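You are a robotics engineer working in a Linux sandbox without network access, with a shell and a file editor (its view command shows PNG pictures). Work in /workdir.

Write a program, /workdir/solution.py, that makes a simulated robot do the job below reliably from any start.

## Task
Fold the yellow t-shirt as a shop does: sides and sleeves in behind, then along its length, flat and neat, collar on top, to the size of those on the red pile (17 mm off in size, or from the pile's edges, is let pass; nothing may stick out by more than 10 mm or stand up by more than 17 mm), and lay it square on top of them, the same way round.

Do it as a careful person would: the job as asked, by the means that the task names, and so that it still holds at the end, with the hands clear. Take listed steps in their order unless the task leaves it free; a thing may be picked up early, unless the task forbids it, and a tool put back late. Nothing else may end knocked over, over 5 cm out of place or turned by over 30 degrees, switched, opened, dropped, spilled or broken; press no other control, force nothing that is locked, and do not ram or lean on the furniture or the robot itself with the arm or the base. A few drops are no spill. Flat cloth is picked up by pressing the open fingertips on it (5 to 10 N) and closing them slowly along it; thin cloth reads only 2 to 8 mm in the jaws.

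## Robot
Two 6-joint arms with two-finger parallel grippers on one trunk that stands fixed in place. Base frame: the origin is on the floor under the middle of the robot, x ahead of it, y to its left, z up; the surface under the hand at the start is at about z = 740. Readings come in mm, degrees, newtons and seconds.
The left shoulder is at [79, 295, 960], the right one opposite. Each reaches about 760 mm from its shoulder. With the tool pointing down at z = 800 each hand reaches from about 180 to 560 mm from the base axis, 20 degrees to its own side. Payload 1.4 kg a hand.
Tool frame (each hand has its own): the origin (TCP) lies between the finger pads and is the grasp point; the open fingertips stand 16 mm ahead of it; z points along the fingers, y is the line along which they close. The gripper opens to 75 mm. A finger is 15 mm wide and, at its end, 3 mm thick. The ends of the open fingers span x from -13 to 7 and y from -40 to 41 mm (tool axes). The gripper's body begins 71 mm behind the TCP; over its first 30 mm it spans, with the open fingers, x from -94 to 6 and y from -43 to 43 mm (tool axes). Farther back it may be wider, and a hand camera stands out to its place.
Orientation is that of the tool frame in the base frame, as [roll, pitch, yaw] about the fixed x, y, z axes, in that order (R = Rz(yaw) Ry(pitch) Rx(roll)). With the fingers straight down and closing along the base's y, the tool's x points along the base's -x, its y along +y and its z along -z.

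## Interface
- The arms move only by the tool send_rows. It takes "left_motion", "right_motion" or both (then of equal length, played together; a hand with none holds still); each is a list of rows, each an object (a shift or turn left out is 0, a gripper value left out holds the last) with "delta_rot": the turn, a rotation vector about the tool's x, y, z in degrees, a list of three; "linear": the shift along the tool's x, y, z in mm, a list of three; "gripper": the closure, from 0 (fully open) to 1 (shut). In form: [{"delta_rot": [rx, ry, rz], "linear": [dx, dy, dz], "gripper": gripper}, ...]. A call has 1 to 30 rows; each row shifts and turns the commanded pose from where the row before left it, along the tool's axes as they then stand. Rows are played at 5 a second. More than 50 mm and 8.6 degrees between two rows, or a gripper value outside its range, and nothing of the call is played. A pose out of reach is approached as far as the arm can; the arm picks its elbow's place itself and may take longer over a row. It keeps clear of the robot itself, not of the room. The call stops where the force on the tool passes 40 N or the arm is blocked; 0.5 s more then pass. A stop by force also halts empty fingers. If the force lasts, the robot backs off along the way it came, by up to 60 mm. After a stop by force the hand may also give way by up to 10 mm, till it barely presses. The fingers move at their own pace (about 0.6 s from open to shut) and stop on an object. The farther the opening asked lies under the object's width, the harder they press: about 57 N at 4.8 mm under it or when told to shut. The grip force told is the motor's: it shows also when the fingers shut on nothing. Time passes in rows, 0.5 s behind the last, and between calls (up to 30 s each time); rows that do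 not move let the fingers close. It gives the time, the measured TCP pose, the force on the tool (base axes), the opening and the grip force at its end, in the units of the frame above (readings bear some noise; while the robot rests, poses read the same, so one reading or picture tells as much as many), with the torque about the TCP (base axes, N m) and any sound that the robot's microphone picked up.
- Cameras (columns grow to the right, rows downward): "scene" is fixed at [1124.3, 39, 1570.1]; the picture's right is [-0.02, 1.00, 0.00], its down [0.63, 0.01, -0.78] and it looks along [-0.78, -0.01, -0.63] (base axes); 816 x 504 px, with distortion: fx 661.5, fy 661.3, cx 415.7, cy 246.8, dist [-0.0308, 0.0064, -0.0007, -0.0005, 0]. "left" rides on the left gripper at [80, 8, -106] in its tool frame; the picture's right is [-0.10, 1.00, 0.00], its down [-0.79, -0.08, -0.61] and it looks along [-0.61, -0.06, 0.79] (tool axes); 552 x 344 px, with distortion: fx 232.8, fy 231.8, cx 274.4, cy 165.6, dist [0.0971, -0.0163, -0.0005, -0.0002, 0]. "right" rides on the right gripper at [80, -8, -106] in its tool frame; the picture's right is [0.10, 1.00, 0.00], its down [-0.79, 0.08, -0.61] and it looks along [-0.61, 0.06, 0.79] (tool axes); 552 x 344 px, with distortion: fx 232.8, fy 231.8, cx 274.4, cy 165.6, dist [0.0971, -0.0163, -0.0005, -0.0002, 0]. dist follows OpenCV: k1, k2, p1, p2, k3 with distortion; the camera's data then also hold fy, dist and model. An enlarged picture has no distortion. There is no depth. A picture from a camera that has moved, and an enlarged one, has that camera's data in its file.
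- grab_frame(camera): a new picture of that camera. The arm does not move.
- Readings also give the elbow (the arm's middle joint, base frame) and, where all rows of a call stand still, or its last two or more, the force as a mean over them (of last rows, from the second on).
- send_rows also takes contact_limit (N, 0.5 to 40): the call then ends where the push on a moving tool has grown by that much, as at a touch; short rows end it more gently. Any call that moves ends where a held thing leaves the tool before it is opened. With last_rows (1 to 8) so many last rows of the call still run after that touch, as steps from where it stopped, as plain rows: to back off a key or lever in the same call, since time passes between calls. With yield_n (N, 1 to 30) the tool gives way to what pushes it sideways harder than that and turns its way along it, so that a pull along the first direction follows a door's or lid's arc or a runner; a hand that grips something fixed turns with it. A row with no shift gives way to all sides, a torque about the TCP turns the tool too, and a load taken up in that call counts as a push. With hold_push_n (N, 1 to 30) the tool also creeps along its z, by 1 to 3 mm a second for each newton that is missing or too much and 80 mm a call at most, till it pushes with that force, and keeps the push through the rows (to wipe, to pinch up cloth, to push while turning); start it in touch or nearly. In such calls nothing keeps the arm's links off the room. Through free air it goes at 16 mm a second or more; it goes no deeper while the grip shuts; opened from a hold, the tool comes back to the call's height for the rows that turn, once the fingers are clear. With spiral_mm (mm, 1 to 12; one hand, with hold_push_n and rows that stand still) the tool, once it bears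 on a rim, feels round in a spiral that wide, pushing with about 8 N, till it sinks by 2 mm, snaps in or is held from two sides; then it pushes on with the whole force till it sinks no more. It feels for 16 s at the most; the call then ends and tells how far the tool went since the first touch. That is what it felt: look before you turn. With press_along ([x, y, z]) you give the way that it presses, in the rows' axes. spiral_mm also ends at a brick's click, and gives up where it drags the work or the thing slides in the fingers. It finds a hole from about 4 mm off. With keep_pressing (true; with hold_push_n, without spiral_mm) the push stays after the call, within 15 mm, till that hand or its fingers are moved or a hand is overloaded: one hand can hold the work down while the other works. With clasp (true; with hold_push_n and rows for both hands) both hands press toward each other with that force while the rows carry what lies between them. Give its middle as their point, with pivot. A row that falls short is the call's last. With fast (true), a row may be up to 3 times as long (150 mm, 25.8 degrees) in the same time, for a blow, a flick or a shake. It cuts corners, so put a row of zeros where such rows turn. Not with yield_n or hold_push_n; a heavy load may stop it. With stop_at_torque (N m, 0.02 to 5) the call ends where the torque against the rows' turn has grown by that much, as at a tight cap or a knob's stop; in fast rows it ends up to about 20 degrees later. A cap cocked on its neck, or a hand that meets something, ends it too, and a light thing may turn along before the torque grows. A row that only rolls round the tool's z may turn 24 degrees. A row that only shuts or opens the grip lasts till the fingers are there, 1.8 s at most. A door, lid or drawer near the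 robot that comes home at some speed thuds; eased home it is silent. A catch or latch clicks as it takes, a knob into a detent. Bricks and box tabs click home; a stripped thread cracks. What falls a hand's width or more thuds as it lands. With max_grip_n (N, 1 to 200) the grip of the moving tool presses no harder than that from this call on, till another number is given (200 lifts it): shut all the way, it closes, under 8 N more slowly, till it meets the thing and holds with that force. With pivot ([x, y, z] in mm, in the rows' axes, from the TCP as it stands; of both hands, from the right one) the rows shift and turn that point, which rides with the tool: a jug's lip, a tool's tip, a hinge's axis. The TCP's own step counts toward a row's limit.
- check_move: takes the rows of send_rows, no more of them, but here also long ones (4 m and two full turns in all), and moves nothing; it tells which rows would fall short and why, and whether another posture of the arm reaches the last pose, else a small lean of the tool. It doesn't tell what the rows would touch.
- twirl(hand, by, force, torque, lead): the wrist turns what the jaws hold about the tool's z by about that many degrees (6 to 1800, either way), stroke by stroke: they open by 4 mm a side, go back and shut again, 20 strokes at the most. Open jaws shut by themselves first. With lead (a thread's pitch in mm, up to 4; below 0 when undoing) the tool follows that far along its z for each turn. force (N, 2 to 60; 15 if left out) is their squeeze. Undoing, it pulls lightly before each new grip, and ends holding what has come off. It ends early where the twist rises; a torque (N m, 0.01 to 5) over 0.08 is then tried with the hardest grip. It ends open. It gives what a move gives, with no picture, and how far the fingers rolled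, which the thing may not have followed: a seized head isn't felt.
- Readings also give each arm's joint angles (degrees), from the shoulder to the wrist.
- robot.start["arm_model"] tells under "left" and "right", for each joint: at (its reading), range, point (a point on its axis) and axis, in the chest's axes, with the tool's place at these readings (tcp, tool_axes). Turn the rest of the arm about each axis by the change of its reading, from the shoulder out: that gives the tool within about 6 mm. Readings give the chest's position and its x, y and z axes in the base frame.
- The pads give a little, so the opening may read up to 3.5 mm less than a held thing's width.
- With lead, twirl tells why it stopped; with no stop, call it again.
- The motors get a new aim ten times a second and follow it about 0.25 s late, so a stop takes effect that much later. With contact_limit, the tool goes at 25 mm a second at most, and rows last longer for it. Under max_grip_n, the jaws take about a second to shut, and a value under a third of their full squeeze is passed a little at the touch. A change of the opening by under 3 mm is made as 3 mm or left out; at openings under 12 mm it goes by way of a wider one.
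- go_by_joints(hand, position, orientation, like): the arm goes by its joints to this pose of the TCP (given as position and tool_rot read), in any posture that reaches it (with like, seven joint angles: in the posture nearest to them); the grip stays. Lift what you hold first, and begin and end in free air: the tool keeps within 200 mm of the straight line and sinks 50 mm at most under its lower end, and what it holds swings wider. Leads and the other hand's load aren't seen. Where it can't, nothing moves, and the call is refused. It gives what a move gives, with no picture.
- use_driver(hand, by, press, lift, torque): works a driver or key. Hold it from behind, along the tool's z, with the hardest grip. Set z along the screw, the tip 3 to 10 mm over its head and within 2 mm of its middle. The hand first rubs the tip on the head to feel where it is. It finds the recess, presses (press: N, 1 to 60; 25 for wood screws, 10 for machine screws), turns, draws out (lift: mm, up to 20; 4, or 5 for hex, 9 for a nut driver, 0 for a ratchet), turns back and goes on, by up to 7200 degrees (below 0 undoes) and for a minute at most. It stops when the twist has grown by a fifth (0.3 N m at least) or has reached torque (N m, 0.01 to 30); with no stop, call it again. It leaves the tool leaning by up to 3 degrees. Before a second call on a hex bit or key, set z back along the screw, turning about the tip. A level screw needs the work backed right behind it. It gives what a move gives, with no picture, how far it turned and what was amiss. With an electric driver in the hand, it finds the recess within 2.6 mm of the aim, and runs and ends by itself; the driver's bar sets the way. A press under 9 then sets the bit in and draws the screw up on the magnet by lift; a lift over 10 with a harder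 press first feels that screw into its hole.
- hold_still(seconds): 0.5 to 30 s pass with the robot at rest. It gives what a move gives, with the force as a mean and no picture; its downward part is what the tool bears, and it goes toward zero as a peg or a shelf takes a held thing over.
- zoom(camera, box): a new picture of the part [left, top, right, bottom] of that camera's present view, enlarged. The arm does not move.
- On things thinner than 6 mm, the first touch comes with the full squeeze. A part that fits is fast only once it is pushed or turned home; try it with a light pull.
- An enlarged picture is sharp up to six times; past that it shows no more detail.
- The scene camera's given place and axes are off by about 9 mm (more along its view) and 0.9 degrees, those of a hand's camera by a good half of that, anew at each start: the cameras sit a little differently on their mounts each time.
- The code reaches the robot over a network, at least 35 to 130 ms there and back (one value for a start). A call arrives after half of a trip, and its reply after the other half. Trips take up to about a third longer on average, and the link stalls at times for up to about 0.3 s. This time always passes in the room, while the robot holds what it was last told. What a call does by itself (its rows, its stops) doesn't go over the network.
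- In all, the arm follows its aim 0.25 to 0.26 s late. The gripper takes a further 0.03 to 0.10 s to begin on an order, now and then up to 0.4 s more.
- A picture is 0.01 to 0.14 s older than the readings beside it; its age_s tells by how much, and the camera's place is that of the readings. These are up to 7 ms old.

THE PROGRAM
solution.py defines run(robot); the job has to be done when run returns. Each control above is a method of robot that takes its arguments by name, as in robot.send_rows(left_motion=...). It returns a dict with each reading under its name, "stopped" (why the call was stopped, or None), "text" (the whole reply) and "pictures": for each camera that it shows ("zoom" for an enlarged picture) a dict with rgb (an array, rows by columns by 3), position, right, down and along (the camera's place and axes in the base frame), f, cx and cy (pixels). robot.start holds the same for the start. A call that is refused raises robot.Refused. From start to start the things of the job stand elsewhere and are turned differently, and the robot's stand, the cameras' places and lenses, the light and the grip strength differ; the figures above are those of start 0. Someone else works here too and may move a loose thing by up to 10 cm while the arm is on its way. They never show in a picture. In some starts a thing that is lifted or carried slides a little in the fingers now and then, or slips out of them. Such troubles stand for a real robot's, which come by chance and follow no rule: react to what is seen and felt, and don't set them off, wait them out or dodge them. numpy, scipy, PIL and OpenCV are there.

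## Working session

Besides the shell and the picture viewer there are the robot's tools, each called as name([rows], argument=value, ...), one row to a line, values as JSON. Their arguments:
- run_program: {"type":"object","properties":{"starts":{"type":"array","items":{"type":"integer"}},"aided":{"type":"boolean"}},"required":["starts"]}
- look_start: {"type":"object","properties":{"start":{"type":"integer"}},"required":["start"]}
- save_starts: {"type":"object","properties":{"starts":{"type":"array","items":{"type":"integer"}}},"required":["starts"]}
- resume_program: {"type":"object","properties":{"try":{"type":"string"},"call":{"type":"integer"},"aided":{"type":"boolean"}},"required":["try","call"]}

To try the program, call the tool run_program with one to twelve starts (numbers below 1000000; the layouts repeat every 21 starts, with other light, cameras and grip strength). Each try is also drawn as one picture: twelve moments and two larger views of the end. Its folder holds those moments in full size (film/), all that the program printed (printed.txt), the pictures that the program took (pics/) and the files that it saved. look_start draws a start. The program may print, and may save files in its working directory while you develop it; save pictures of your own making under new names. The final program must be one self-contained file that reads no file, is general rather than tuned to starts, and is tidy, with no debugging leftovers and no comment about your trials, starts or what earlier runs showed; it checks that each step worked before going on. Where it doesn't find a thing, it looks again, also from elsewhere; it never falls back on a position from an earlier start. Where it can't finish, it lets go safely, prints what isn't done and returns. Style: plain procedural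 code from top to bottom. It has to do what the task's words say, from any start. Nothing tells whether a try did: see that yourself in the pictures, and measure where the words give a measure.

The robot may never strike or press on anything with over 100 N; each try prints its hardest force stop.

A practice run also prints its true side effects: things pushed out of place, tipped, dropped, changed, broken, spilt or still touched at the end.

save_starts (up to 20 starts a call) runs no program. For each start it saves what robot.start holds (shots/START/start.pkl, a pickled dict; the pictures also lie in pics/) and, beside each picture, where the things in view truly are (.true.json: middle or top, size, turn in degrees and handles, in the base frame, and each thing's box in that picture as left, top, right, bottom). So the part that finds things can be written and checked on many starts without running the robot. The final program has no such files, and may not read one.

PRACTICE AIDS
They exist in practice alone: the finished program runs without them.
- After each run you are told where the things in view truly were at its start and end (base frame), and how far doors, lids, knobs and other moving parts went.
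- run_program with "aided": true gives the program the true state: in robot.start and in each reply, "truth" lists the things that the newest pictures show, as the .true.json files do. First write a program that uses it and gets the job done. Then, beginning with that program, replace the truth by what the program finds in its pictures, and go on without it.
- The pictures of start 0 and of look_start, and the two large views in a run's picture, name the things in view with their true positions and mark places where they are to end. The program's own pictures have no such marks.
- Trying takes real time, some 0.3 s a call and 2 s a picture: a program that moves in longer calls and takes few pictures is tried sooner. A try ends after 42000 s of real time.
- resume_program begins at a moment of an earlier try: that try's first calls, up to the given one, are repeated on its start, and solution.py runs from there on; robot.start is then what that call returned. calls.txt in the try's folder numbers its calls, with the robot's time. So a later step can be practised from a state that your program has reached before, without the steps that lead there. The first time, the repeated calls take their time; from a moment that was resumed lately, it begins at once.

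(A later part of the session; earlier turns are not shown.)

```bash
cd /workdir/dev; cat parts/p2_sight.py parts/p2z_shape.py
```

```text
# ---------------------------------------------------------------- cameras

TABLE_TINT = np.array([0.175, 0.125])                    # log green over red, and over blue
# What the open gripper hides in the left hand's picture; the right hand's is its mirror image.
GRIPPER_OUTLINE = np.array([[205, 128], [228, 135], [228, 272], [268, 272], [272, 240], [328, 240], [316, 135],
                            [340, 118], [385, 175], [455, 225], [508, 288], [462, 344], [120, 344], [58, 280],
                            [110, 220], [170, 178]])
FINGERTIPS = np.array([[1.5, -39.5, 0], [1.5, 39.5, 0]])  # from the tip, with the gripper open
# Expected errors of an arm, in the order of arm_model, and their spread.
ARM_ERRORS = np.r_[np.zeros(6), 0, 0.05, 0.05, 0.3, 0.2, 0.2, 0, 0.1, 0.1, 0.1, 0.1, 0.15, np.zeros(9), 0, -0.9]
ARM_SPREAD = np.r_[[0.35] * 3, 2.5, 2, 2.5, 1e-3, 0.03, 0.04, 0.12, 0.15, 0.1, 1e-3, [0.05] * 5, [4] * 3, [0.35] * 3,
                   [20] * 3, 0.25, 0.3]
MID_POSTURE = np.array([0.0, 30, 105, 45, 90, 0])        # here the readings place the tip best
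SCENE_SPREAD = np.r_[[7.0] * 3, [0.7] * 3]


def gripper_mask(hand):
    outline = GRIPPER_OUTLINE if hand == "left" else np.c_[549 - GRIPPER_OUTLINE[:, 0], GRIPPER_OUTLINE[:, 1]]
    return cv2.fillPoly(np.zeros((344, 552), np.uint8), [outline], 1) > 0


def tints(rgb):
    level = np.log(cv2.GaussianBlur(rgb.astype(np.float32), (0, 0), 0.7) + 4)
    return level[..., 1] - level[..., 0], level[..., 1] - level[..., 2], np.exp(level[..., 1])


def colour_cast(rgb):
    """A camera's cast, judged by the green of the table."""
    over_red, over_blue, light = tints(rgb)
    table = (over_red + over_blue > 0.2) & (over_red > 0.06) & (over_blue > 0) & (light > 70)
    if table.sum() < 500:
        return np.zeros(2)
    return np.array([np.median(over_red[table]), np.median(over_blue[table])]) - TABLE_TINT


def colour_masks(rgb, cast):
    """Three layers: where a picture shows the table, the yellow shirt and the red shirts."""
    over_red, over_blue, light = tints(rgb)
    over_red, over_blue = over_red - cast[0], over_blue - cast[1]
    table = (over_red + over_blue > 0.16) & (over_red > -0.01) & (over_blue > 0.02) & (over_blue < 0.33) & (light > 45)
    yellow = (over_blue >= 0.33) & (over_red > -0.08 - 0.3 * over_blue) & (over_red < 0.1)
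    red = (over_red < -0.25) & (over_blue < 0.12)
    return np.dstack([table, yellow, red]).astype(np.uint8) * 255


def rays(lens, pixels):
    """Directions, in the camera's axes, in which these pixels look."""
    matrix = np.array([[lens["f"], 0, lens["cx"]], [0, lens.get("fy", lens["f"]), lens["cy"]], [0, 0, 1]])
    flat = cv2.undistortPoints(np.asarray(pixels, float).reshape(-1, 1, 2), matrix,
                               np.asarray(lens.get("dist", np.zeros(5)), float))
    return unit(at_height(flat[:, 0], 1.0))


def pixels_of(lens, points):
    """Where points, given in the camera's axes, show in its picture."""
    x, y = (np.clip(points[..., i] / np.maximum(points[..., 2], 1e-3), -3, 3) for i in (0, 1))
    k1, k2, p1, p2 = (float(k) for k in lens.get("dist", np.zeros(5))[:4])
    r2 = np.minimum(x * x + y * y, 3)
    bulge = 1 + k1 * r2 + k2 * r2 * r2
    return np.stack([lens["cx"] + lens["f"] * (x * bulge + 2 * p1 * x * y + p2 * (r2 + 2 * x * x)),
                     lens["cy"] + lens.get("fy", lens["f"]) * (y * bulge + p1 * (r2 + 2 * y * y) + 2 * p2 * x * y)], -1)


def on_level(place, directions, z):
    return (place + directions * (z - place[2]) / np.minimum(directions[..., 2:], -1e-3))[..., :2]


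def told_pose(picture):
    axes = np.c_[picture["right"], picture["down"], picture["along"]]
    return np.array(picture["position"], float), Rotation.from_matrix(axes).as_matrix()


def table_rim(lens, table, hidden):
    """Short stretches of the table's rim in a picture, each as the rays to its two ends."""
    _, labels, stats, _ = cv2.connectedComponentsWithStats(cv2.morphologyEx(table, cv2.MORPH_OPEN, disk(2)))
    table = ((stats[:, 4] > 1500)[labels] & (labels > 0)).astype(np.uint8)
    contours = [c[:, 0] for c in cv2.findContours(table, cv2.RETR_EXTERNAL, cv2.CHAIN_APPROX_NONE)[0]]
    if not contours:
        return np.zeros((0, 2, 3))
    usable = np.pad(~hidden[4:-4, 4:-4], 4)
    ends = [rays(lens, ndimage.gaussian_filter1d(c.astype(float), 2, axis=0, mode="wrap")[::12]) for c in contours]
    flat = [(e[:, :2] / e[:, 2:] * lens["f"]).astype(np.float32) for e in ends]
    hull = cv2.convexHull(np.vstack(flat))
    stretches = []
    for contour, end, points in zip(contours, ends, flat):
        good = usable[contour[::12, 1], contour[::12, 0]] & [cv2.pointPolygonTest(hull, p.tolist(), True) < 4 for p in points]
        stretches.append(np.stack([end[:-1], end[1:]], 1)[good[:-1] & good[1:]])
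    return np.vstack(stretches)


def fingertip_pixels(bot, hand):
    """Where the open fingertips show: the tops of what stays dark in all of a hand's pictures. NaN if unclear."""
    place, axes = bot.mounts[hand]
    found = np.full((2, 2), np.nan)
    for finger, (x, y) in enumerate(pixels_of(bot.lenses[hand], (FINGERTIPS - place) @ axes).astype(int)):
        light = np.percentile([view.rgb[y - 24:y + 24, x - 28:x + 28, 1] for view in bot.views if view.camera == hand], 75, 0)
        labels, _ = ndimage.label(light < (np.median(light[:8]) + np.percentile(light[-8:], 15)) / 2)
        rows, columns = np.nonzero((labels > 0) & (labels == labels[-1, light[-1].argmin()]))
        if len(rows) > 20 and rows[0] > 0:
            found[finger] = x - 28 + columns[:5].mean(), y - 24.5 + rows[:5].mean()
    return found


def make_view(bot, camera, picture):
    lens = {key: picture[key] for key in ("f", "fy", "cx", "cy", "dist") if key in picture}
    view = SimpleNamespace(camera=camera, lens=lens, rgb=picture["rgb"], told=told_pose(picture), nudge=np.zeros(3),
                           masks=colour_masks(picture["rgb"], bot.casts[camera]))
    if camera in HANDS:
        view.q = read_joints(bot.reply, camera)
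        view.torques = weight_torques(AS_TOLD[camera], view.q)
    return view


def whole_view(bot, camera, picture):
    """A camera's whole picture, with the marks in it that serve to calibrate."""
    view = make_view(bot, camera, picture)
    hidden = gripper_mask(camera) if camera in HANDS else np.zeros(view.rgb.shape[:2], bool)
    view.rim = table_rim(view.lens, view.masks[..., 0].copy(), hidden)
    return view


def snap(bot, camera):
    return whole_view(bot, camera, bot.robot.grab_frame(camera=camera)["pictures"][camera])


def camera_pose(bot, view, arm=None):
    """The true place and axes of the camera that took a view."""
    if view.camera not in HANDS:
        return view.told[0] + bot.scene_errors[:3], view.told[1] @ twist(bot.scene_errors[3:] + view.nudge)
    arm = arm or bot.arms[view.camera]
    tip, tool = tip_pose(arm, view.q + joint_error(arm, view.torques))
    place, axes = bot.mounts[view.camera]
    return tip + tool @ (place + arm.camera_shift), tool @ axes @ twist(arm.camera_turn + view.nudge)


# ---------------------------------------------------------------- calibration on the table's rim

# Postures, the same for both arms, that work every joint while the cameras see the table.
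SURVEY = np.array([[-45.0, -5, 135, 10, 120, -105], [-25, 30, 40, 55, 65, -105], [15, 35, 60, 75, 65, -90],
                   [25, 10, 35, 80, 85, -80], [0, 30, 75, 50, 60, -60], [-50, 25, 95, 80, 45, -30],
                   [35, -15, 75, 75, 65, -35], [20, 0, 90, 70, 55, 5], [30, -15, 105, 80, 100, 40],
                   [10, 50, 40, 60, 110, 70]])[::-1]


def rim_on_table(bot, view):
    """Middles and outward bearings of a view's stretches of rim."""
    place, axes = camera_pose(bot, view)
    ends = on_level(place, view.rim @ axes.T, bot.table_z)
    return ends.mean(1), bearing(ends[:, 1] - ends[:, 0]) - 90


def rim_sides(bot, view):
    return np.round((rim_on_table(bot, view)[1] - bot.table[0]) / 90).astype(int) % 4


def guess_table(bot):
    """The table as its turn and the distances of its four edges from the origin."""
    middles, outward = (np.concatenate(x) for x in zip(*(rim_on_table(bot, view) for view in bot.views)))
    middles, outward = middles[length(middles) < 1600], outward[length(middles) < 1600]
    if len(middles) < 40:
        raise GiveUp("the table's edges were not found")
    angle = max(range(-45, 45), key=lambda a: np.exp(-(wrap(outward - a, 90) / 5) ** 2).sum())
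    reaches = []
    for side in angle + 90 * np.arange(4):
        along = np.abs(wrap(outward - side)) < 15
        reaches.append(np.median(middles[along] @ heading(side)) if along.sum() > 5 else 3000.0)
    bot.table = np.array([angle] + reaches)


def rim_misfit(place, axes, rim, sides, table, table_z):
    """By what angle, in radians, rays to the rim from cameras at these places miss the table's edges."""
    outward = table[0] + 90 * sides
    normals = unit(np.cross(at_height(heading(outward) * table[1 + sides, None], table_z) - place, at_height(heading(outward + 90), 0)))
    return ((axes @ rim[..., None])[..., 0] * normals).sum(1)


def calibrate(bot, tolerances):
    """Fit the errors of both arms and all cameras, and the table's place, to the rim and fingertips seen so far."""
    spread = np.r_[ARM_SPREAD, ARM_SPREAD, SCENE_SPREAD, 20, [300] * 4, 1.5]
    expected = np.r_[ARM_ERRORS, ARM_ERRORS, np.zeros(6), bot.table, TABLE_HEIGHT]
    owned = {"left": np.arange(29), "right": np.arange(29, 58), "scene": np.arange(58, 64)}
    x = np.r_[bot.errors, bot.table, bot.table_z]

    def misfit(x, camera):
        views = [view for view in bot.views if view.camera == camera]
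        errors, firm = x[owned[camera]], []
        if camera in HANDS:
            arm, (place, axes) = arm_model(camera, errors), bot.mounts[camera]
            fingertips = pixels_of(bot.lenses[camera], (FINGERTIPS - place - arm.camera_shift) @ axes @ twist(arm.camera_turn))
            off_reading = tip_pose(arm, as_true(arm, MID_POSTURE))[0] - tip_pose(AS_TOLD[camera], MID_POSTURE)[0]
            firm = np.r_[np.nan_to_num(fingertips - bot.fingertips[camera]).ravel(), off_reading / 3]
            places, turns = camera_pose(bot, SimpleNamespace(camera=camera, nudge=0, q=np.array([view.q for view in views]),
                                                             torques=np.array([view.torques for view in views])), arm)
        else:
            places, turns = (np.array([views[0].told[0] + errors[:3]]), np.array([views[0].told[1] @ twist(errors[3:])]))
        owner = np.repeat(np.arange(len(views)), [len(view.rim) for view in views])
        rim = np.vstack([view.rim[:, 0] for view in views])
        return np.r_[rim_misfit(places[owner], turns[owner], rim, sides[camera], x[64:69], x[69]) * views[0].lens["f"], firm]

    for tolerance in tolerances:
        sides = {camera: np.concatenate([rim_sides(bot, view) for view in bot.views if view.camera == camera]) for camera in owned}
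        normal, gradient = np.eye(len(x)), (x - expected) / spread
        for camera, own in owned.items():
            now = misfit(x, camera)
            slopes = np.zeros((len(now), len(x)))
            for column in np.r_[own, 64:70]:
                slopes[:, column] = (misfit(x + 1e-4 * spread * (np.arange(len(x)) == column), camera) - now) / 1e-4
            weights = 0.5 / tolerance ** 2 / (1 + (now / tolerance) ** 2) ** 2
            weights[len(sides[camera]):] = 1 / (1 + (now[len(sides[camera]):] / 15) ** 2)
            normal += slopes.T * weights @ slopes
            gradient += slopes.T * weights @ now
        x = x - spread * np.linalg.solve(normal, gradient)
        set_errors(bot, x[:64])
        bot.table, bot.table_z = x[64:69], x[69]


def set_errors(bot, errors):
    bot.errors, bot.scene_errors = errors, errors[58:]
    bot.arms = {"left": arm_model("left", errors[:29]), "right": arm_model("right", errors[29:58])}


def settle_view(bot, view):
    """Take out what play in the joints has left of a single view's error."""
    sides = rim_sides(bot, view)

    def misfit(nudge):
        view.nudge = nudge
        return np.r_[rim_misfit(*camera_pose(bot, view), view.rim[:, 0], sides, bot.table, bot.table_z) * view.lens["f"], nudge / 0.2]

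    view.nudge = least_squares(misfit, np.zeros(3), loss="cauchy", f_scale=1.5, max_nfev=12).x


def table_room(bot, points):
    """How far points lie inside the table's rim."""
    return (bot.table[1:] - points @ heading(bot.table[0] + 90 * np.arange(4)).T).min(-1)


def wake(robot):
    """All that the program knows about the robot, set up from the start's readings."""
    start = robot.start
    bot = SimpleNamespace(robot=robot, reply=start, aim={hand: read_joints(start, hand) for hand in HANDS}, aim_lost=set(),
                          table=None, table_z=TABLE_HEIGHT, pile=None, mounts={}, lenses={}, fingertips={},
                          casts={camera: colour_cast(picture["rgb"]) for camera, picture in start["pictures"].items()})
    set_errors(bot, np.r_[ARM_ERRORS, ARM_ERRORS, np.zeros(6)])
    for hand in HANDS:
        tip, tool = tip_pose(AS_TOLD[hand], bot.aim[hand])
        place, axes = told_pose(start["pictures"][hand])
        bot.mounts[hand] = tool.T @ (place - tip), tool.T @ axes
        bot.lenses[hand] = start["pictures"][hand]
    bot.views = [whole_view(bot, camera, picture) for camera, picture in start["pictures"].items()]
    bot.lookouts = {hand: lookouts(hand) for hand in HANDS}
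    return bot


def survey(bot):
    for posture in SURVEY:
        travel(bot, {hand: posture for hand in HANDS}, FULL_OPENING)
        bot.views += [snap(bot, hand) for hand in HANDS]
    bot.fingertips = {hand: fingertip_pixels(bot, hand) for hand in HANDS}
    guess_table(bot)
    calibrate(bot, (20, 12, 7, 4, 2, 1.2, 1))


# ---------------------------------------------------------------- the table seen from above

CELL = 2.0
MAP_ORIGIN = np.array([-200.0, -900.0])
MAP_SHAPE = (600, 900)


def map_points(cells):
    return MAP_ORIGIN + CELL * np.asarray(cells, float)


def map_value(layer, points):
    return ndimage.map_coordinates(layer, np.moveaxis((points - MAP_ORIGIN) / CELL, -1, 0), order=1, output=float, mode="nearest")


def lookouts(hand):
    """Postures from which a hand can look, high above the table and on its own side of the robot."""
    q = np.random.default_rng(0).uniform([-75, -30, 30, 30, 35, -110], [45, 60, 130, 82, 145, 110], (12000, 6))
    balls = arm_balls(AS_TOLD[hand], q)
    tip, tool = tip_pose(AS_TOLD[hand], q)
    return q[(room_around(balls, 930) > 10) & (tip[:, 2] > 930) & ((SIDE[hand] * balls[..., 1] - BALL_RADII).min(1) > 20)
             & (SIDE[hand] * tip[:, 1] > 60) & (balls[:, 5:, 0].min(1) > 90) & (tool[:, 2, 2] < -0.6)][:2500]


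def sight_quality(bot, hand, postures, points):
    """How well a hand's camera sees each point from each posture: 0 for not at all, 1 for straight from above."""
    tip, tool = tip_pose(bot.arms[hand], postures)
    place = tip + tool @ bot.mounts[hand][0]
    sight = points - place[:, None]
    clear = np.pad(~ndimage.binary_dilation(gripper_mask(hand), iterations=5)[10:-10, 10:-10], 10)
    x, y = np.moveaxis(np.clip(pixels_of(bot.lenses[hand], sight @ (tool @ bot.mounts[hand][1])), 0, [551, 343]).astype(int), -1, 0)
    seen = clear[y, x]
    for z in PLATFORM[:, 2]:
        crossing = place[:, None, :2] + sight[..., :2] * (z - place[:, None, 2:]) / sight[..., 2:]
        seen &= ((crossing < PLATFORM[0, :2]) | (crossing > PLATFORM[1, :2])).any(-1)
    return seen * (0.3 + 0.7 * (sight[..., 2] / length(sight)) ** 2)


def look_at(bot, points, views, hands=HANDS):
    """New views of places on the table, from the postures that add most to the given views.

    Gives none where these already show the places about as well as they can be seen.
    """
    points = at_height(points[np.linspace(0, len(points) - 1, 120).astype(int)], bot.table_z)
    quality = {hand: sight_quality(bot, hand, bot.lookouts[hand], points) for hand in hands}
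    covered = {hand: np.zeros(len(points)) for hand in HANDS}
    for view in views:
        if view.camera in HANDS:
            seen = sight_quality(bot, view.camera, as_true(bot.arms[view.camera], view.q)[None], points)[0]
            covered[view.camera] = np.maximum(covered[view.camera], seen)
    best = np.max([quality[hand].max(0) for hand in hands], 0)
    if len(views) > 3 and (np.maximum(*covered.values()) < 0.78 * best).sum() < 2:
        return []
    goals = {}
    for hand in sorted(hands, key=lambda h: -quality[h].sum(1).max()):
        gain = (np.maximum(quality[hand] - np.maximum(*covered.values()), 0) ** 1.5
                + 0.1 * np.maximum(quality[hand] - covered[hand], 0) + 0.02 * quality[hand]).sum(1)
        goals[hand] = bot.lookouts[hand][gain.argmax()]
        covered[hand] = np.maximum(covered[hand], quality[hand][gain.argmax()])
    travel(bot, goals, FULL_OPENING)
    if hands == HANDS:
        regain_aim(bot)
    new = [snap(bot, hand) for hand in hands]
    if len(bot.views) < 50 and hands == HANDS:
        bot.views += new
        calibrate(bot, (1,))
    for view in new:
        settle_view(bot, view)
    return new


def seen_at(bot, view, layer, points):
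    """What a layer of a view shows at a grid of points in space; 0 outside the picture."""
    place, axes = camera_pose(bot, view)
    pixels = pixels_of(view.lens, (points - place.astype(np.float32)) @ axes.astype(np.float32))
    return cv2.remap(layer, pixels.astype(np.float32), None, cv2.INTER_LINEAR)


def colour_map(bot, views, colour, z):
    """The largest patch at height z that some view shows in a colour (1 yellow, 2 red) and none shows as bare table."""
    points = at_height(map_points(np.moveaxis(np.indices(MAP_SHAPE), 0, -1)), z).astype(np.float32)
    shown = np.zeros(MAP_SHAPE + (3,), bool)
    for view in views:
        masks = view.masks.copy()
        if view.camera not in HANDS:
            masks[..., 0] = cv2.erode(masks[..., 0], disk(2))
        shown |= seen_at(bot, view, masks, points) > [230, 127, 127]
    patch = shown[..., colour] & ~shown[..., 0] & (table_room(bot, points[..., :2]) > (12 if colour == 2 else -8))
    patch = cv2.morphologyEx(patch.astype(np.uint8), cv2.MORPH_CLOSE, disk(1))
    labels, count = ndimage.label(cv2.morphologyEx(patch, cv2.MORPH_OPEN, disk(1)))
    largest = 1 + np.argmax(np.bincount(labels.ravel(), minlength=2)[1:])
    return ndimage.binary_fill_holes(labels == largest)


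def outline_of(patch):
    """The rim of a patch as points about 4 mm apart, counter-clockwise."""
    contour = max(cv2.findContours(patch.astype(np.uint8), cv2.RETR_EXTERNAL, cv2.CHAIN_APPROX_NONE)[0], key=len)
    return map_points(ndimage.gaussian_filter1d(contour[:, 0, ::-1].astype(float), 1, axis=0, mode="wrap"))[::2]


def shape_of(patch):
    """A patch with its outline, its cells and a map of the distance from it (below 0 inside)."""
    inside, outside = (cv2.distanceTransform(x.astype(np.uint8), cv2.DIST_L2, 5) for x in (patch, ~patch))
    return SimpleNamespace(patch=patch, outline=outline_of(patch), points=map_points(np.argwhere(patch)),
                           distance=CELL * np.where(patch, 0.5 - inside, outside - 0.5))


def find_patch(bot, colour, z, near, name):
    """Look for a coloured thing round the points `near`, or all over the table; look again till it is seen whole."""
    everywhere = np.mgrid[100:800:35, -750:750:35].reshape(2, -1).T.astype(float)
    everywhere = everywhere[table_room(bot, everywhere) > 0]
    views, shape = [], None
    for _ in range(6):
        new = look_at(bot, everywhere if near is None else near, views)
        if not new:
            break
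        views += new if views else [snap(bot, "scene")] + new
        patch = colour_map(bot, views, colour, z)
        shape = shape_of(patch) if patch.sum() * CELL ** 2 > 8000 else None
        near = None if shape is None else map_points(np.argwhere(np.abs(shape.distance - 10) < 15))
    if shape is None:
        raise GiveUp(f"the {name} was not found")
    shape.views = views
    return shape
# ---------------------------------------------------------------- the shirt's shape

# One half of the flat shirt's outline in its own frame: x toward the collar, from the collar's top.
SHIRT_LENGTH, HALF_WIDTH = 430.0, 155.0
HALF_SHIRT = np.array([[-16.0, 0], [-12, 30], [0, 53], [-38, 134], [-72, 190], [-109, 243], [-189, 201], [-173, 157],
                       [-SHIRT_LENGTH, HALF_WIDTH], [-SHIRT_LENGTH, 0]])
SLEEVE_TIP, HEM_CORNER = HALF_SHIRT[5], HALF_SHIRT[8]
SHIRT_CORNERS = np.vstack([HALF_SHIRT, HALF_SHIRT[-2::-1] * [1, -1]])
SHIRT_RIM = np.vstack([between(a, b, length(b - a) / 7) for a, b in zip(SHIRT_CORNERS, SHIRT_CORNERS[1:])])
RIM_X, RIM_Y = SHIRT_RIM[:, 0], np.abs(SHIRT_RIM[:, 1])
TOP_RIM = RIM_X > -200
COLLAR_RIM = RIM_X > -22
HEM_RIM = RIM_X < -270
BODY_RIM = (RIM_X < -215) | COLLAR_RIM
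CUFF_RIM = (SHIRT_RIM[:, 1] > 0) & (SHIRT_RIM @ [-0.47, 0.88] > 238) & TOP_RIM


def mirrored(point):
    return np.array([point, point]) * [[1, 1], [1, -1]]


def outward(outline, reach):
    """Bearings of a counter-clockwise outline's outer side."""
    return bearing(np.roll(outline, -reach, 0) - np.roll(outline, reach, 0)) - 90


def rim_gaps(shirt, pose, rim=SHIRT_RIM):
    """For each point of a model's rim: how far outside the shirt it lies, and how well it lies on the outline (0 to 1)."""
    places = to_table(pose, rim)
    nearest = cKDTree(shirt.outline).query(places)[1]
    skew = wrap(outward(shirt.outline, 3)[nearest] - outward(rim, 2) - pose[2])
    gaps = map_value(shirt.distance, places)
    return gaps, np.exp(-(gaps / 9) ** 2 - (skew / 30) ** 2)


def settle_pose(shirt, pose, points):
    return least_squares(lambda p: map_value(shirt.distance, to_table(p, points)), pose, loss="cauchy", f_scale=4,
                         x_scale=[1, 1, 0.3], diff_step=None, max_nfev=25).x


def match_rim(shirt, part, rim=SHIRT_RIM):
    """The pose in which a part of a model's rim lies best on the shirt's outline, and the share of it that does."""
    outline, bearings = shirt.outline[::2], outward(shirt.outline, 3)[::2]
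    points, middle = rim[part], rim[part].mean(0)
    corner = outline.mean(0) - 600
    peaks = []
    for angle in np.arange(0, 360, 3.0):
        seen, model = np.nonzero(np.abs(wrap(bearings[:, None] - outward(rim, 2)[part] - angle)) < 20)
        cells = np.clip((outline[seen] - to_table(np.array([0, 0, angle]), points[model] - middle) - corner) / 6, 0, 199).astype(int)
        votes = cv2.GaussianBlur(np.bincount(cells @ [200, 1], minlength=40000).reshape(200, 200).astype(np.float32), (0, 0), 1.1)
        place = corner + 6 * (np.array(np.unravel_index(votes.argmax(), votes.shape)) + 0.5)
        peaks.append((votes.max(), np.r_[to_table(np.r_[place, angle], -middle), angle]))
    heights = np.array([height for height, _ in peaks])
    summits = np.flatnonzero(heights == ndimage.maximum_filter1d(heights, 7, mode="wrap"))
    poses = [settle_pose(shirt, peaks[i][1], points) for i in summits[np.argsort(-heights[summits])[:5]]]
    shares = [rim_gaps(shirt, pose, rim)[1][part].mean() for pose in poses]
    return poses[np.argmax(shares)], max(shares)


def covered(shirt, points):
    return (map_value(shirt.distance, points) < 0).mean()


def cloth_around(shirt, radius):
    """For each point of the outline, the share of a disk round it that is cloth: a quarter at a square corner."""
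    counts = cKDTree(shirt.points).query_ball_point(shirt.outline, radius, return_length=True)
    return counts * CELL ** 2 / (np.pi * radius ** 2)


def tip_near(shirt, place, reach):
    """The sharpest point of the outline near a place; None if the outline has no tip there."""
    distance = length(shirt.outline - place)
    bluntness = np.where(distance < reach, cloth_around(shirt, 40), 1)
    best = np.argmin(bluntness + 0.001 * distance)
    return shirt.outline[best] if bluntness[best] < 0.38 else None


def grip_at_tip(shirt, tip):
    """Where to pinch a tip of the outline, and the bearing along which the jaws should close."""
    inward = unit(shirt.points[length(shirt.points - tip) < 40].mean(0) - tip)
    return tip + PINCH.inset * inward, bearing(inward) + PINCH.across


def measure_folded(shape, pose):
    """A folded shirt near a pose whose x runs toward the collar: the pose of its middle, and its length and width."""
    for _ in range(3):
        x, y = from_table(pose, shape.outline).T
        facing = wrap(outward(shape.outline, 4) - pose[2])
        along = (x > x.min() + 25) & (x < x.max() - 45)
        left, right = along & (np.abs(facing - 90) < 40), along & (np.abs(facing + 90) < 40)
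        bottom = (np.abs(facing) > 140) & (x < x.min() + 30)
        if min(left.sum(), right.sum(), bottom.sum()) < 5:
            raise GiveUp("the folded shirt has no clear edges")
        slopes = [np.polyfit(x[side], y[side], 1)[0] for side in (left, right)]
        low, high = np.array([np.median(x[bottom]), np.median(y[right])]), np.array([x.max(), np.median(y[left])])
        pose = np.r_[to_table(pose, (low + high) / 2), pose[2] + np.degrees(np.mean(slopes))]
    return pose, high - low
```

```bash
cd /workdir/dev; cat parts/p3_hands.py parts/p4_spread.py parts/p5_fold.py
```

```text
# ---------------------------------------------------------------- handling cloth

PINCH = SimpleNamespace(opening=36.0, force=7.0, inset=18.0, across=0.0, drop=12.0)
PINCH_LEANS = np.array([-30.0, -15, 0, 10, 20, 28, 35, 40, 44])
# Ways to hold a hand that carries cloth: its lean away from the shoulder, its lean sideways and its roll.
STANCES = np.array(list(itertools.product(range(-30, 121, 15), range(-60, 61, 20), range(-120, 121, 15))), float)
UNFIT = 100.0                                            # the strain of a posture that can't be taken


def off_box(points, low, high):
    """Distance from points to a box, below 0 inside."""
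    outside = np.maximum(low - points, points - high)
    return length(np.maximum(outside, 0)) + np.minimum(outside.max(-1), 0)


def off_pile(bot, points):
    return off_box(from_table(bot.pile.pose, points), -bot.pile.size / 2, bot.pile.size / 2)


def off_platform(points):
    return off_box(points, PLATFORM[0, :2], PLATFORM[1, :2])


def lying_room(bot, points):
    """How far points lie inside the part of the table that is free and can be seen."""
    return np.minimum(np.minimum(table_room(bot, points) + 10, off_pile(bot, points) - 10), off_platform(points) + 20)


def pinching_room(bot, hand, points, jaws=None):
    """How far points lie inside the part of the table where a hand can pinch, with its jaws along any bearing or a given one."""
    way = points - bot.arms[hand].root[:2]
    reach = 662 if jaws is None else 545 + 117 * np.abs(wrap(bearing(way) - jaws, 180)) / 90
    return np.min([reach - length(way), off_platform(points) - 40, table_room(bot, points) - 20, off_pile(bot, points) - 35], 0)


def laying_room(bot, hand, points):
    """How far points lie inside the part of the table where a hand can put cloth down."""
    radius = length(points - bot.arms[hand].root[:2])
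    return np.min([720 - radius, off_platform(points) - 40, off_pile(bot, points) - 35], 0)


def pair_room(bot, places):
    """Roughly the room between the arms with their hands at these places, by hand; below 0 where they meet or cross."""
    rooms = []
    for hand in HANDS:
        root = bot.arms[hand].root[:2]
        way, other = places[hand] - root, places[OTHER[hand]] - root
        along = np.clip((other * way).sum(-1) / length(way) ** 2, 0, 1)[..., None]
        behind = SIDE[hand] * wrap(bearing(other) - bearing(way)) > 0
        rooms.append(np.where(behind, -1, 1) * length(other - along * way))
    return np.where(np.maximum(*rooms) > 0, np.abs(rooms).min(0), -50) - 120


def ease(*rooms):
    """One figure for several margins, each given for a few points: the less, the easier."""
    return sum((np.exp(-np.maximum(room, 0) / 25) + np.maximum(-room, 0) / 4).sum(tuple(range(1, room.ndim))) for room in rooms)


def lifting_room(bot, hand, tips):
    return np.minimum(765 - length(tips - bot.arms[hand].root), length(tips[..., :2] - bot.arms[hand].root[:2]) - 190)


def strain(bot, hand, q, others=None):
    """How ill postures suit an arm, by the room left to its joints and around its links."""
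    arm = bot.arms[hand]
    balls = arm_balls(arm, q)
    gap = room_around(balls, np.where(off_pile(bot, balls[..., :2]) < BALL_RADII, bot.pile.top, bot.table_z))
    if others is not None:
        gap = np.minimum(gap, room_between(balls, others))
    room = joint_room(arm, q)
    return 3 * np.exp(-np.maximum(room, 0) / 7) + 3 * np.exp(-np.maximum(gap, 0) / 15) + UNFIT * ((room < 2) | (gap < 7))


def pinch_posture(bot, hand, point, jaws, slack, others=None):
    """The best posture with both fingertips on the table at a point, and its strain.

    The jaws should close along the bearing `jaws`; to miss that by `slack` degrees counts as a strain of 1.
    """
    miss, lean = (x.ravel() for x in np.meshgrid(np.arange(0, 360, 10.0), PINCH_LEANS))
    tips = at_height(point, bot.table_z + 7 * np.abs(np.sin(np.radians(lean))))
    q = joints_for(bot.arms[hand], tips, pointing_down(jaws + 90 + miss, lean))
    cost = strain(bot, hand, q, others) + (wrap(miss, 180) / slack) ** 2 + 0.5 * (lean / 40) ** 2 + 0.3 * (q[:, 5] / 90) ** 2
    return q[cost.argmin()], cost.min()


def stance_tools(arm, tips, stances):
    lean, sideways, roll = np.moveaxis(stances, -1, 0)
    return turn(2, bearing(tips - arm.root)) @ (turn(1, 180 - lean) @ turn(0, sideways) @ turn(2, roll))


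def turn_about_vertical(tools, first):
    m = tools @ first.T
    return np.degrees(np.arctan2(m[..., 1, 0] - m[..., 0, 1], m[..., 0, 0] + m[..., 1, 1]))


def plan_carry(bot, hand, start, tips, turns, slack, fingers, others=None):
    """Postures that take a hand from `start` through these places of its tip, and their worst strain.

    The hand turns about the vertical by `turns`, to within `slack`. It points along the vectors `fingers`
    as far as it can; the longer they are, the more that counts.
    """
    arm = bot.arms[hand]
    tools = stance_tools(arm, tips[:, None], STANCES)
    q = joints_for(arm, tips[:, None], tools)
    strains = strain(bot, hand, q, None if others is None else others[:, None])
    costs = (strains - (tools[..., 2] * np.reshape(fingers, (-1, 1, 3))).sum(-1)
             + (wrap(turn_about_vertical(tools, tip_pose(arm, start)[1]) - np.reshape(turns, (-1, 1))) / slack) ** 2)
    kept = np.argsort(costs, 1)[:, :250]
    total, last, links = np.zeros(1), start[None], []
    for postures, cost, keep in zip(q, costs, kept):
        steps = total + (((postures[keep, None] - last) / 30) ** 2).sum(-1)
        links.append(steps.argmin(1))
        total, last = steps.min(1) + cost[keep], postures[keep]
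    chosen = [total.argmin()]
    for link in links[:0:-1]:
        chosen.insert(0, link[chosen[0]])
    stances = STANCES[kept[np.arange(len(tips)), chosen]]
    rough, smooth = (joints_for(arm, tips, stance_tools(arm, tips, s))
                     for s in (stances, ndimage.gaussian_filter1d(stances, 0.8, axis=0, mode="nearest")))
    path = np.where(strain(bot, hand, smooth, others)[:, None] < UNFIT, smooth, rough)
    return path, strain(bot, hand, path, others).max()


def plan_move(bot, grips, tracks, turns, slack, fingers=(0, 0, -0.5)):
    """Postures to pinch at `grips` (point, bearing of the jaws, its slack) and to carry along `tracks`, for one or two hands."""
    best = None
    for order in itertools.permutations(grips):
        move = SimpleNamespace(starts={}, paths={}, strain=0, opening=PINCH.opening)
        idle = OTHER[order[0]]
        others = None if idle in grips else np.repeat(arm_balls(bot.arms[idle], PARKED)[None], len(tracks[order[0]]) + 1, 0)
        for hand in order:
            move.starts[hand], first = pinch_posture(bot, hand, *grips[hand], None if others is None else others[0])
            move.paths[hand], worst = plan_carry(bot, hand, move.starts[hand], tracks[hand], turns, slack, fingers,
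                                                 None if others is None else others[1:])
            move.strain += first + worst
            others = arm_balls(bot.arms[hand], np.vstack([move.starts[hand], move.paths[hand]]))
        if best is None or move.strain < best.strain:
            best = move
        if best.strain < 6:
            break
    return best


def backed_off(bot, hand, q, height):
    """The posture q with the hand raised, and drawn back along its fingers as far as the arm needs."""
    arm = bot.arms[hand]
    tip, tool = tip_pose(arm, q)
    share = np.linspace(0, 1, 5)[:, None]
    options = joints_for(arm, tip + height * ((1 - share) * [0, 0, 1] + share * tool[:, 2] / min(tool[2, 2], -0.6)), tool)
    return options[np.argmin(strain(bot, hand, options) + share[:, 0])]


def holding(bot, hand):
    return 0.8 < bot.reply[hand + "_gripper_width"] < 25


def shifted(bot, hand, q, shift):
    tip, tool = tip_pose(bot.arms[hand], q)
    return joints_for(bot.arms[hand], tip + shift, tool)


def pinch(bot, postures, opening, inward=None):
    """Press the open fingertips on the cloth and close them slowly. Tells whether all hands hold cloth.

    With `inward`, the finger on that side stays where it is, so that the cloth behind it isn't dragged.
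    """
    travel(bot, {hand: backed_off(bot, hand, postures[hand], 130) if hand in postures else PARKED for hand in HANDS}, opening)
    regain_aim(bot)
    openings = [None] * 4 + list(np.linspace(opening, 13, 4)[1:]) + [0, None]
    closed = np.r_[0, 0, opening - np.linspace(opening, 13, 4)[1:], opening - 4, opening - 4]
    forces = PINCH.force + 0.15 * np.arange(-3, 4)
    paths = {}
    for hand, q in postures.items():
        jaws = tip_pose(bot.arms[hand], q)[1][:, 1]
        slide = np.zeros(3) if inward is None else jaws * (jaws[:2] @ inward) / 2
        paths[hand] = [backed_off(bot, hand, q, 30), backed_off(bot, hand, q, 4)] + [
            pushing(bot.arms[hand], shifted(bot, hand, q, slide * gone), [0, 0, -force]) for force, gone in zip(forces, closed)]
    return play(bot, paths, openings, np.r_[260, [130] * 8]) and all(holding(bot, hand) for hand in postures)


def let_go(bot, hands):
    """Open the fingers and lift the hands off the cloth."""
    postures = {hand: joints_aimed(bot, hand) for hand in hands}
    play(bot, {hand: [backed_off(bot, hand, q, height) for height in (0.5, 1, 25, 80, 160)] for hand, q in postures.items()},
         [40], np.array([150, 150, 150, 300, 450]))


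def carry_out(bot, move):
    """Pinch, carry and let go. Tells whether the cloth stayed in the fingers all the way."""
    done = (pinch(bot, move.starts, move.opening) and play(bot, move.paths, speed=move.speeds)
            and all(holding(bot, hand) for hand in move.paths))
    let_go(bot, move.paths)
    return done
# ---------------------------------------------------------------- spreading the shirt

LONGEST_HANG = 520.0
SIDE_GRIPS = np.array([SLEEVE_TIP - [4, 17], HEM_CORNER + [13, -13]])
LOOP = 20.0                                              # pinched cloth comes to lie so far beyond the hand that lays it


def find_pile(bot, near=None):
    seen = find_patch(bot, 2, bot.table_z + 33, near, "red pile")
    centre, size, angle = cv2.minAreaRect(seen.outline.astype(np.float32))
    pose = np.r_[centre, angle + 90 * (size[1] > size[0])]
    corners = to_table(pose, [[x * max(size) / 2, y] for x in (1, -1) for y in np.linspace(-0.4, 0.4, 17) * min(size)])
    shoulders_ahead = np.diff(map_value(seen.distance, corners).reshape(2, -1).mean(1))[0] < 0
    pose, size = measure_folded(seen, pose + [0, 0, 0 if shoulders_ahead else 180])
    bot.pile = SimpleNamespace(pose=pose, size=size, top=bot.table_z + 42)


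def find_shirt(bot, near=None, height=3):
    return find_patch(bot, 1, bot.table_z + height, near, "yellow shirt")


def all_lays(bot):
    """Places on the table, each with every way to head for it: x, y and bearing."""
    lays = np.mgrid[0:860:20, -840:841:20, 0:360:7.5].reshape(3, -1).T
    return lays[(table_room(bot, lays[:, :2]) > 0) & (np.max([laying_room(bot, hand, lays[:, :2]) for hand in HANDS], 0) > -20)]


def placed(lays, points):
    """Points given in the frames of many lays, as places on the table."""
    points = np.asarray(points, float)
    along = heading(lays[:, None, 2])
    return lays[:, None, :2] + along * points[:, :1] + along[..., ::-1] * [-1, 1] * points[:, 1:]


def two_grips_cost(bot, lays, points, hands=HANDS):
    """How hard it is to pinch two points of each lay at once, the first with one of these hands."""
    first, second = np.moveaxis(placed(lays, points), 1, 0)
    return np.min([ease(pinching_room(bot, hand, first), pinching_room(bot, OTHER[hand], second),
                        pair_room(bot, {hand: first, OTHER[hand]: second})) for hand in hands], 0)


def lift_and_lay(bot, first, lay, hang):
    """Places through which the middle of what is held goes up and is then drawn out toward `lay`, and the share of the way up."""
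    top = lay[:2] - (hang - 10) * heading(lay[2])
    share = np.linspace(0, 1, 7)[1:, None]
    up = at_height(first + (top - first) * share ** 1.3, bot.table_z + (hang + 15) * (1 - (1 - share[:, 0]) ** 1.3))
    down = between(up[-1], at_height(lay[:2], bot.table_z + PINCH.drop), 7)
    return np.vstack([at_height(first, bot.table_z + 30), up, down]), np.r_[0, share[:, 0], np.ones(7)]


def plan_draw_out(bot, grip):
    """The move that lifts the shirt at one grip and lays it out in a line, so that its lowest point trails."""
    lays = all_lays(bot)
    lying = [[-x, y] for x in (120, 300, 470) for y in (-90, 90)]
    lays = lays[lying_room(bot, placed(lays, lying)).min(1) > -60]
    top = placed(lays, [[10 - LONGEST_HANG, 0]])[:, 0]
    common = ease(lying_room(bot, placed(lays, lying)), off_platform(top) - 40) + length(top - grip[0]) / 1500
    common += sum(two_grips_cost(bot, lays, [[0, 0], [-far, side]]) for far, side in ((410, 40), (480, -40))) / 2
    options = []
    for hand in HANDS:
        cost = common + ease(laying_room(bot, hand, lays[:, :2]), pinching_room(bot, hand, grip[0][None]),
                             lifting_room(bot, hand, at_height(top, bot.table_z + LONGEST_HANG + 15)))
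        options += [(cost[i], hand, lays[i]) for i in np.argsort(cost)[:40:13]]
    for cost, hand, lay in sorted(options, key=lambda option: option[0]):
        track, _ = lift_and_lay(bot, grip[0], lay, LONGEST_HANG)
        move = plan_move(bot, {hand: grip + (50,)}, {hand: track}, np.zeros(len(track)), 1000)
        if move.strain < UNFIT:
            move.lay, move.lying, move.cost = lay, to_table(lay, lying + [[20, 0], [-LONGEST_HANG, 0]]), cost
            move.speeds = np.r_[150, [480] * 6, [380] * 5, 260, 260]
            return move


def plan_spread(bot, grips, span, hang, lying, wanted, then=None):
    """The move that lifts the shirt at two grips, stretches it and lays it out behind the hands.

    `lying` are points of the cloth in the frame of a lay in which the first grip ends on the left.
    `wanted(lays, side)` gives the further cost of each lay, where the first grip ends on that side (1 left).
    `then(lay, side)` may give tracks along which the two hands go on.
    """
    options = []
    for side in (1, -1):
        lays = all_lays(bot)
        rooms = lying_room(bot, placed(lays, lying * [1, side]))
        lays, rooms = lays[rooms.min(1) > -50], rooms[rooms.min(1) > -50]
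        ends, tops = (placed(lays, mirrored([x, side * span / 2])) for x in (0, 10 - hang))
        common = ease(rooms, off_platform(tops) - 25) + wanted(lays, side)
        for hands in (HANDS, HANDS[::-1]):
            ahead = 90 * SIDE[hands[0]]
            swing = wrap(lays[:, 2] + 90 * side - ahead) - wrap(bearing(grips[0][0] - grips[1][0]) - ahead)
            cost = common + 0.5 * (swing / 120) ** 2
            for places in ([grip[0][None] for grip in grips], np.moveaxis(tops, 1, 0), np.moveaxis(ends, 1, 0)):
                cost = cost + ease(pair_room(bot, dict(zip(hands, places))))
            for i, hand in enumerate(hands):
                cost = cost + ease(pinching_room(bot, hand, grips[i][0][None]) + 10, laying_room(bot, hand, ends[:, i]),
                                   lifting_room(bot, hand, at_height(tops[:, i], bot.table_z + hang + 15)) + 10)
            options += [(cost[i], hands, side, lays[i], swing[i]) for i in np.argsort(cost)[:60:15]]
    for cost, hands, side, lay, swing in sorted(options, key=lambda option: option[0])[:6]:
        apart = grips[0][0] - grips[1][0]
        middles, share = lift_and_lay(bot, (grips[0][0] + grips[1][0]) / 2, lay, hang)
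        halves = at_height(heading(bearing(apart) + swing * share) * (span * share + length(apart) * (1 - share))[:, None] / 2, 0)
        tracks = np.array([middles + halves, middles - halves])
        further = then and then(lay, side)
        if further is not None:
            tracks = np.concatenate([tracks, further], 1)
        extra = tracks.shape[1] - len(share)
        move = plan_move(bot, {hand: grip + (50,) for hand, grip in zip(hands, grips)}, dict(zip(hands, tracks)),
                         swing * np.r_[share, np.ones(extra)], 70)
        if move.strain < UNFIT:
            move.lay, move.side, move.lying, move.cost, move.folds = lay, side, to_table(lay, lying * [1, side]), cost, extra > 0
            move.speeds = np.r_[150, [380] * 6, [330] * 5, 200, 200, [220] * extra]
            return move


def plan_by_ends(bot, shirt, ends):
    """Spread a shirt that lies in a line by its two ends, of which the first is taken for a cuff."""
    span = length(ends[0] - ends[1]) - 2 * PINCH.inset + 30
    lying = np.array([[x, y] for x, half in ((10, 250), (-160, 200), (-310, 140)) for y in (half, -half)], float)

    def wanted(lays, side):
        return sum(share * two_grips_cost(bot, lays, [[0, way * span / 2], [-285, way * 125]]) for share, way in ((0.75, -side), (0.25, side)))

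    return plan_spread(bot, [grip_at_tip(shirt, end) for end in ends], span, 320, lying, wanted)


def plan_by_side(bot, shirt, tips, side, face_up):
    """Lay the shirt out flat by the sleeve tip and hem corner on one side (1 left, seen toward the collar).

    If it comes to lie face down, that side is folded in before the hands let go.
    """
    frame = np.r_[SIDE_GRIPS.mean(0), bearing(SIDE_GRIPS[0] - SIDE_GRIPS[1]) + 90]
    span = length(SIDE_GRIPS[0] - SIDE_GRIPS[1]) + 5

    def in_lay(points):
        return from_table(frame, points) * [1, -1] + [LOOP, 0]

    def poses_of(lays, way):
        origin, ahead = np.moveaxis(placed(lays, in_lay([[0, 0], [1, 0]]) * [1, way]), 1, 0)
        return np.c_[origin, bearing(ahead - origin)]

    def face_down(way):
        return face_up is not None and face_up == (way == side)

    def wanted(lays, way):
        poses = poses_of(lays, way)
        again = [two_grips_cost(bot, poses, SIDE_GRIPS * [1, y]) for y in (way, -way)]
        if face_down(way):
            return folding_cost(bot, poses, [way] if bot.fold_back else [1, -1]) + 0.1 * again[0]
        return 8 + np.minimum(*again)

    def then(lay, way):
        if face_down(way) and bot.fold_back:
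            pose = poses_of(lay[None], way)[0]
            starts = to_table(lay, mirrored([0, way * span / 2]))
            ends = to_table(pose, from_table(pose, starts) * [1, -1] + [0, -way * 2 * SIDE_FOLD])
            return [arc(bot, start, end, PINCH.drop) for start, end in zip(starts, ends)]

    lying = in_lay(np.vstack([mirrored(point) for point in HALF_SHIRT[[2, 5, 8]]]))
    move = plan_spread(bot, [grip_at_tip(shirt, tip) for tip in tips], span, -lying[:, 0].min(), lying, wanted, then)
    if move:
        move.pose = poses_of(move.lay[None], move.side)[0]
    return move
# ---------------------------------------------------------------- folding

FOLDED = np.array([222.0, 185.0])
SIDE_FOLD = FOLDED[1] / 2 + 4                            # the hand's way is mirrored about a line so far from the middle
CUFF_GRIP = np.array([-143.0, 209.0])
FOLD_GRIP = SimpleNamespace(inset=6.0, opening=44.0, hang=195.0, beyond=22.0)


def arc(bot, start, end, first_height=0.0, last_height=16.0):
    """A flat arc that turns a flap over without pulling at the cloth that lies."""
    share = np.linspace(0, 1, 9)[1:]
    heights = first_height + (last_height - first_height) * share + (10 + 0.3 * length(end - start)) * np.sin(np.pi * share)
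    return at_height(start + (end - start) * (1 - np.cos(np.pi * share[:, None])) / 2, bot.table_z + heights)


def plan_pull(bot, grips, ends, last_height=16.0):
    """The move that pinches at one or two grips and turns the cloth over to these ends; None if no arm can."""
    tracks = [arc(bot, grip[0], end, 0, last_height) for grip, end in zip(grips, ends)]
    moves = [plan_move(bot, {hand: grip + (35,) for hand, grip in zip(hands, grips)}, dict(zip(hands, tracks)), np.zeros(len(tracks[0])), 25)
             for hands in itertools.permutations(HANDS, len(grips))]
    move = min(moves, key=lambda move: move.strain)
    move.speeds, move.way = 220, unit(ends[0] - grips[0][0])
    return move if move.strain < UNFIT else None


def carrier(bot):
    return min(HANDS, key=lambda hand: length(bot.pile.pose[:2] - bot.arms[hand].root[:2]))


def folding_cost(bot, poses, sides):
    """How hard it is to fold these sides of a shirt that lies face down at these poses, then its length, and to pick it up."""
    def pull_cost(start, end):
        start, end = np.moveaxis(placed(poses, [start, end]), 1, 0)
        return np.min([ease(pinching_room(bot, hand, start), laying_room(bot, hand, end)) for hand in HANDS], 0)

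    cost = sum(pull_cost(CUFF_GRIP * [1, side], [CUFF_GRIP[0], side * (2 * SIDE_FOLD - CUFF_GRIP[1])]) for side in sides)
    fold = placed(poses, [[-FOLDED[0], 0]])[:, 0]
    return cost + pull_cost([14 - SHIRT_LENGTH, 0], [-40, 0]) + ease(pinching_room(bot, carrier(bot), fold, poses[:, 2]))


def straight_edge(shirt, pose, side):
    """The folded edge on one side of a pose, as the pose of its point beside the collar; None if it isn't straight."""
    x, y = from_table(pose, shirt.outline).T
    on_edge = (side * y > 20) & (x > 25 - SHIRT_LENGTH) & (x < -45)
    if on_edge.sum() < 40:
        return None
    slope, offset = np.polyfit(x[on_edge], y[on_edge], 1)
    if np.std(y[on_edge] - slope * x[on_edge]) < 8:
        return np.r_[to_table(pose, [0, offset]), pose[2] + np.degrees(np.arctan(slope))]


def plan_onto_pile(bot, fold, turn_over, aim):
    """The move that takes the folded shirt at its fold (a pose, x toward the collar) and lays that at the pose `aim` on the pile."""
    hand, hang, top = carrier(bot), FOLD_GRIP.hang, bot.pile.top
    root = bot.arms[hand].root[:2]
    grip = to_table(fold, [FOLD_GRIP.inset, 0])
    up = [at_height(to_table(fold, [x, 0]), bot.table_z + z) for x, z in ((10, 25), (40, 90), (85, 165), (125, hang + 30))]
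    swing = wrap(aim[2] - fold[2] + 180 * turn_over)
    best = None
    for margin, way in itertools.product((25, -20, -60), sorted([swing, swing - np.sign(swing) * 360], key=abs)):
        down = [at_height(to_table(aim, [FOLD_GRIP.beyond + x, 0]), top + z) for x, z in
                [(hang + margin, hang + 40), (hang + margin, hang), (0.75 * hang + 25, 0.75 * hang), (0.5 * hang + 25, 0.5 * hang),
                 (0.25 * hang + 25, 0.27 * hang), (25, 25), (0, 14)]]
        down[2][:2] = to_table(aim, [FOLD_GRIP.beyond + min(0.75 * hang + 25, hang + margin), 0])
        share = np.linspace(0, 1, 7)[1:-1]
        first, last = up[-1][:2] - root, down[0][:2] - root
        radii = length(first) + (length(last) - length(first)) * share
        across = at_height(root + radii[:, None] * heading(bearing(first) + wrap(bearing(last) - bearing(first)) * share), top + hang + 45)
        turns = way * np.r_[np.zeros(len(up)), share, np.ones(len(down))]
        move = plan_move(bot, {hand: (grip, fold[2], 8)}, {hand: np.vstack([up, across, down])}, turns, 6)
        twist_left = wrap(turn_about_vertical(*tip_pose(bot.arms[hand], np.array([move.paths[hand][-1], move.starts[hand]]))[1]) - way)
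        move.cost = move.strain + (25 - margin) / 25 + (twist_left / 6) ** 2
        if best is None or move.cost < best.cost:
            best = move
        if best.cost < 4:
            break
    best.opening, best.speeds = FOLD_GRIP.opening, np.r_[120, [250] * 3, [300] * 6, 150, [200] * 4, 100]
    return best if best.strain < UNFIT else None
```

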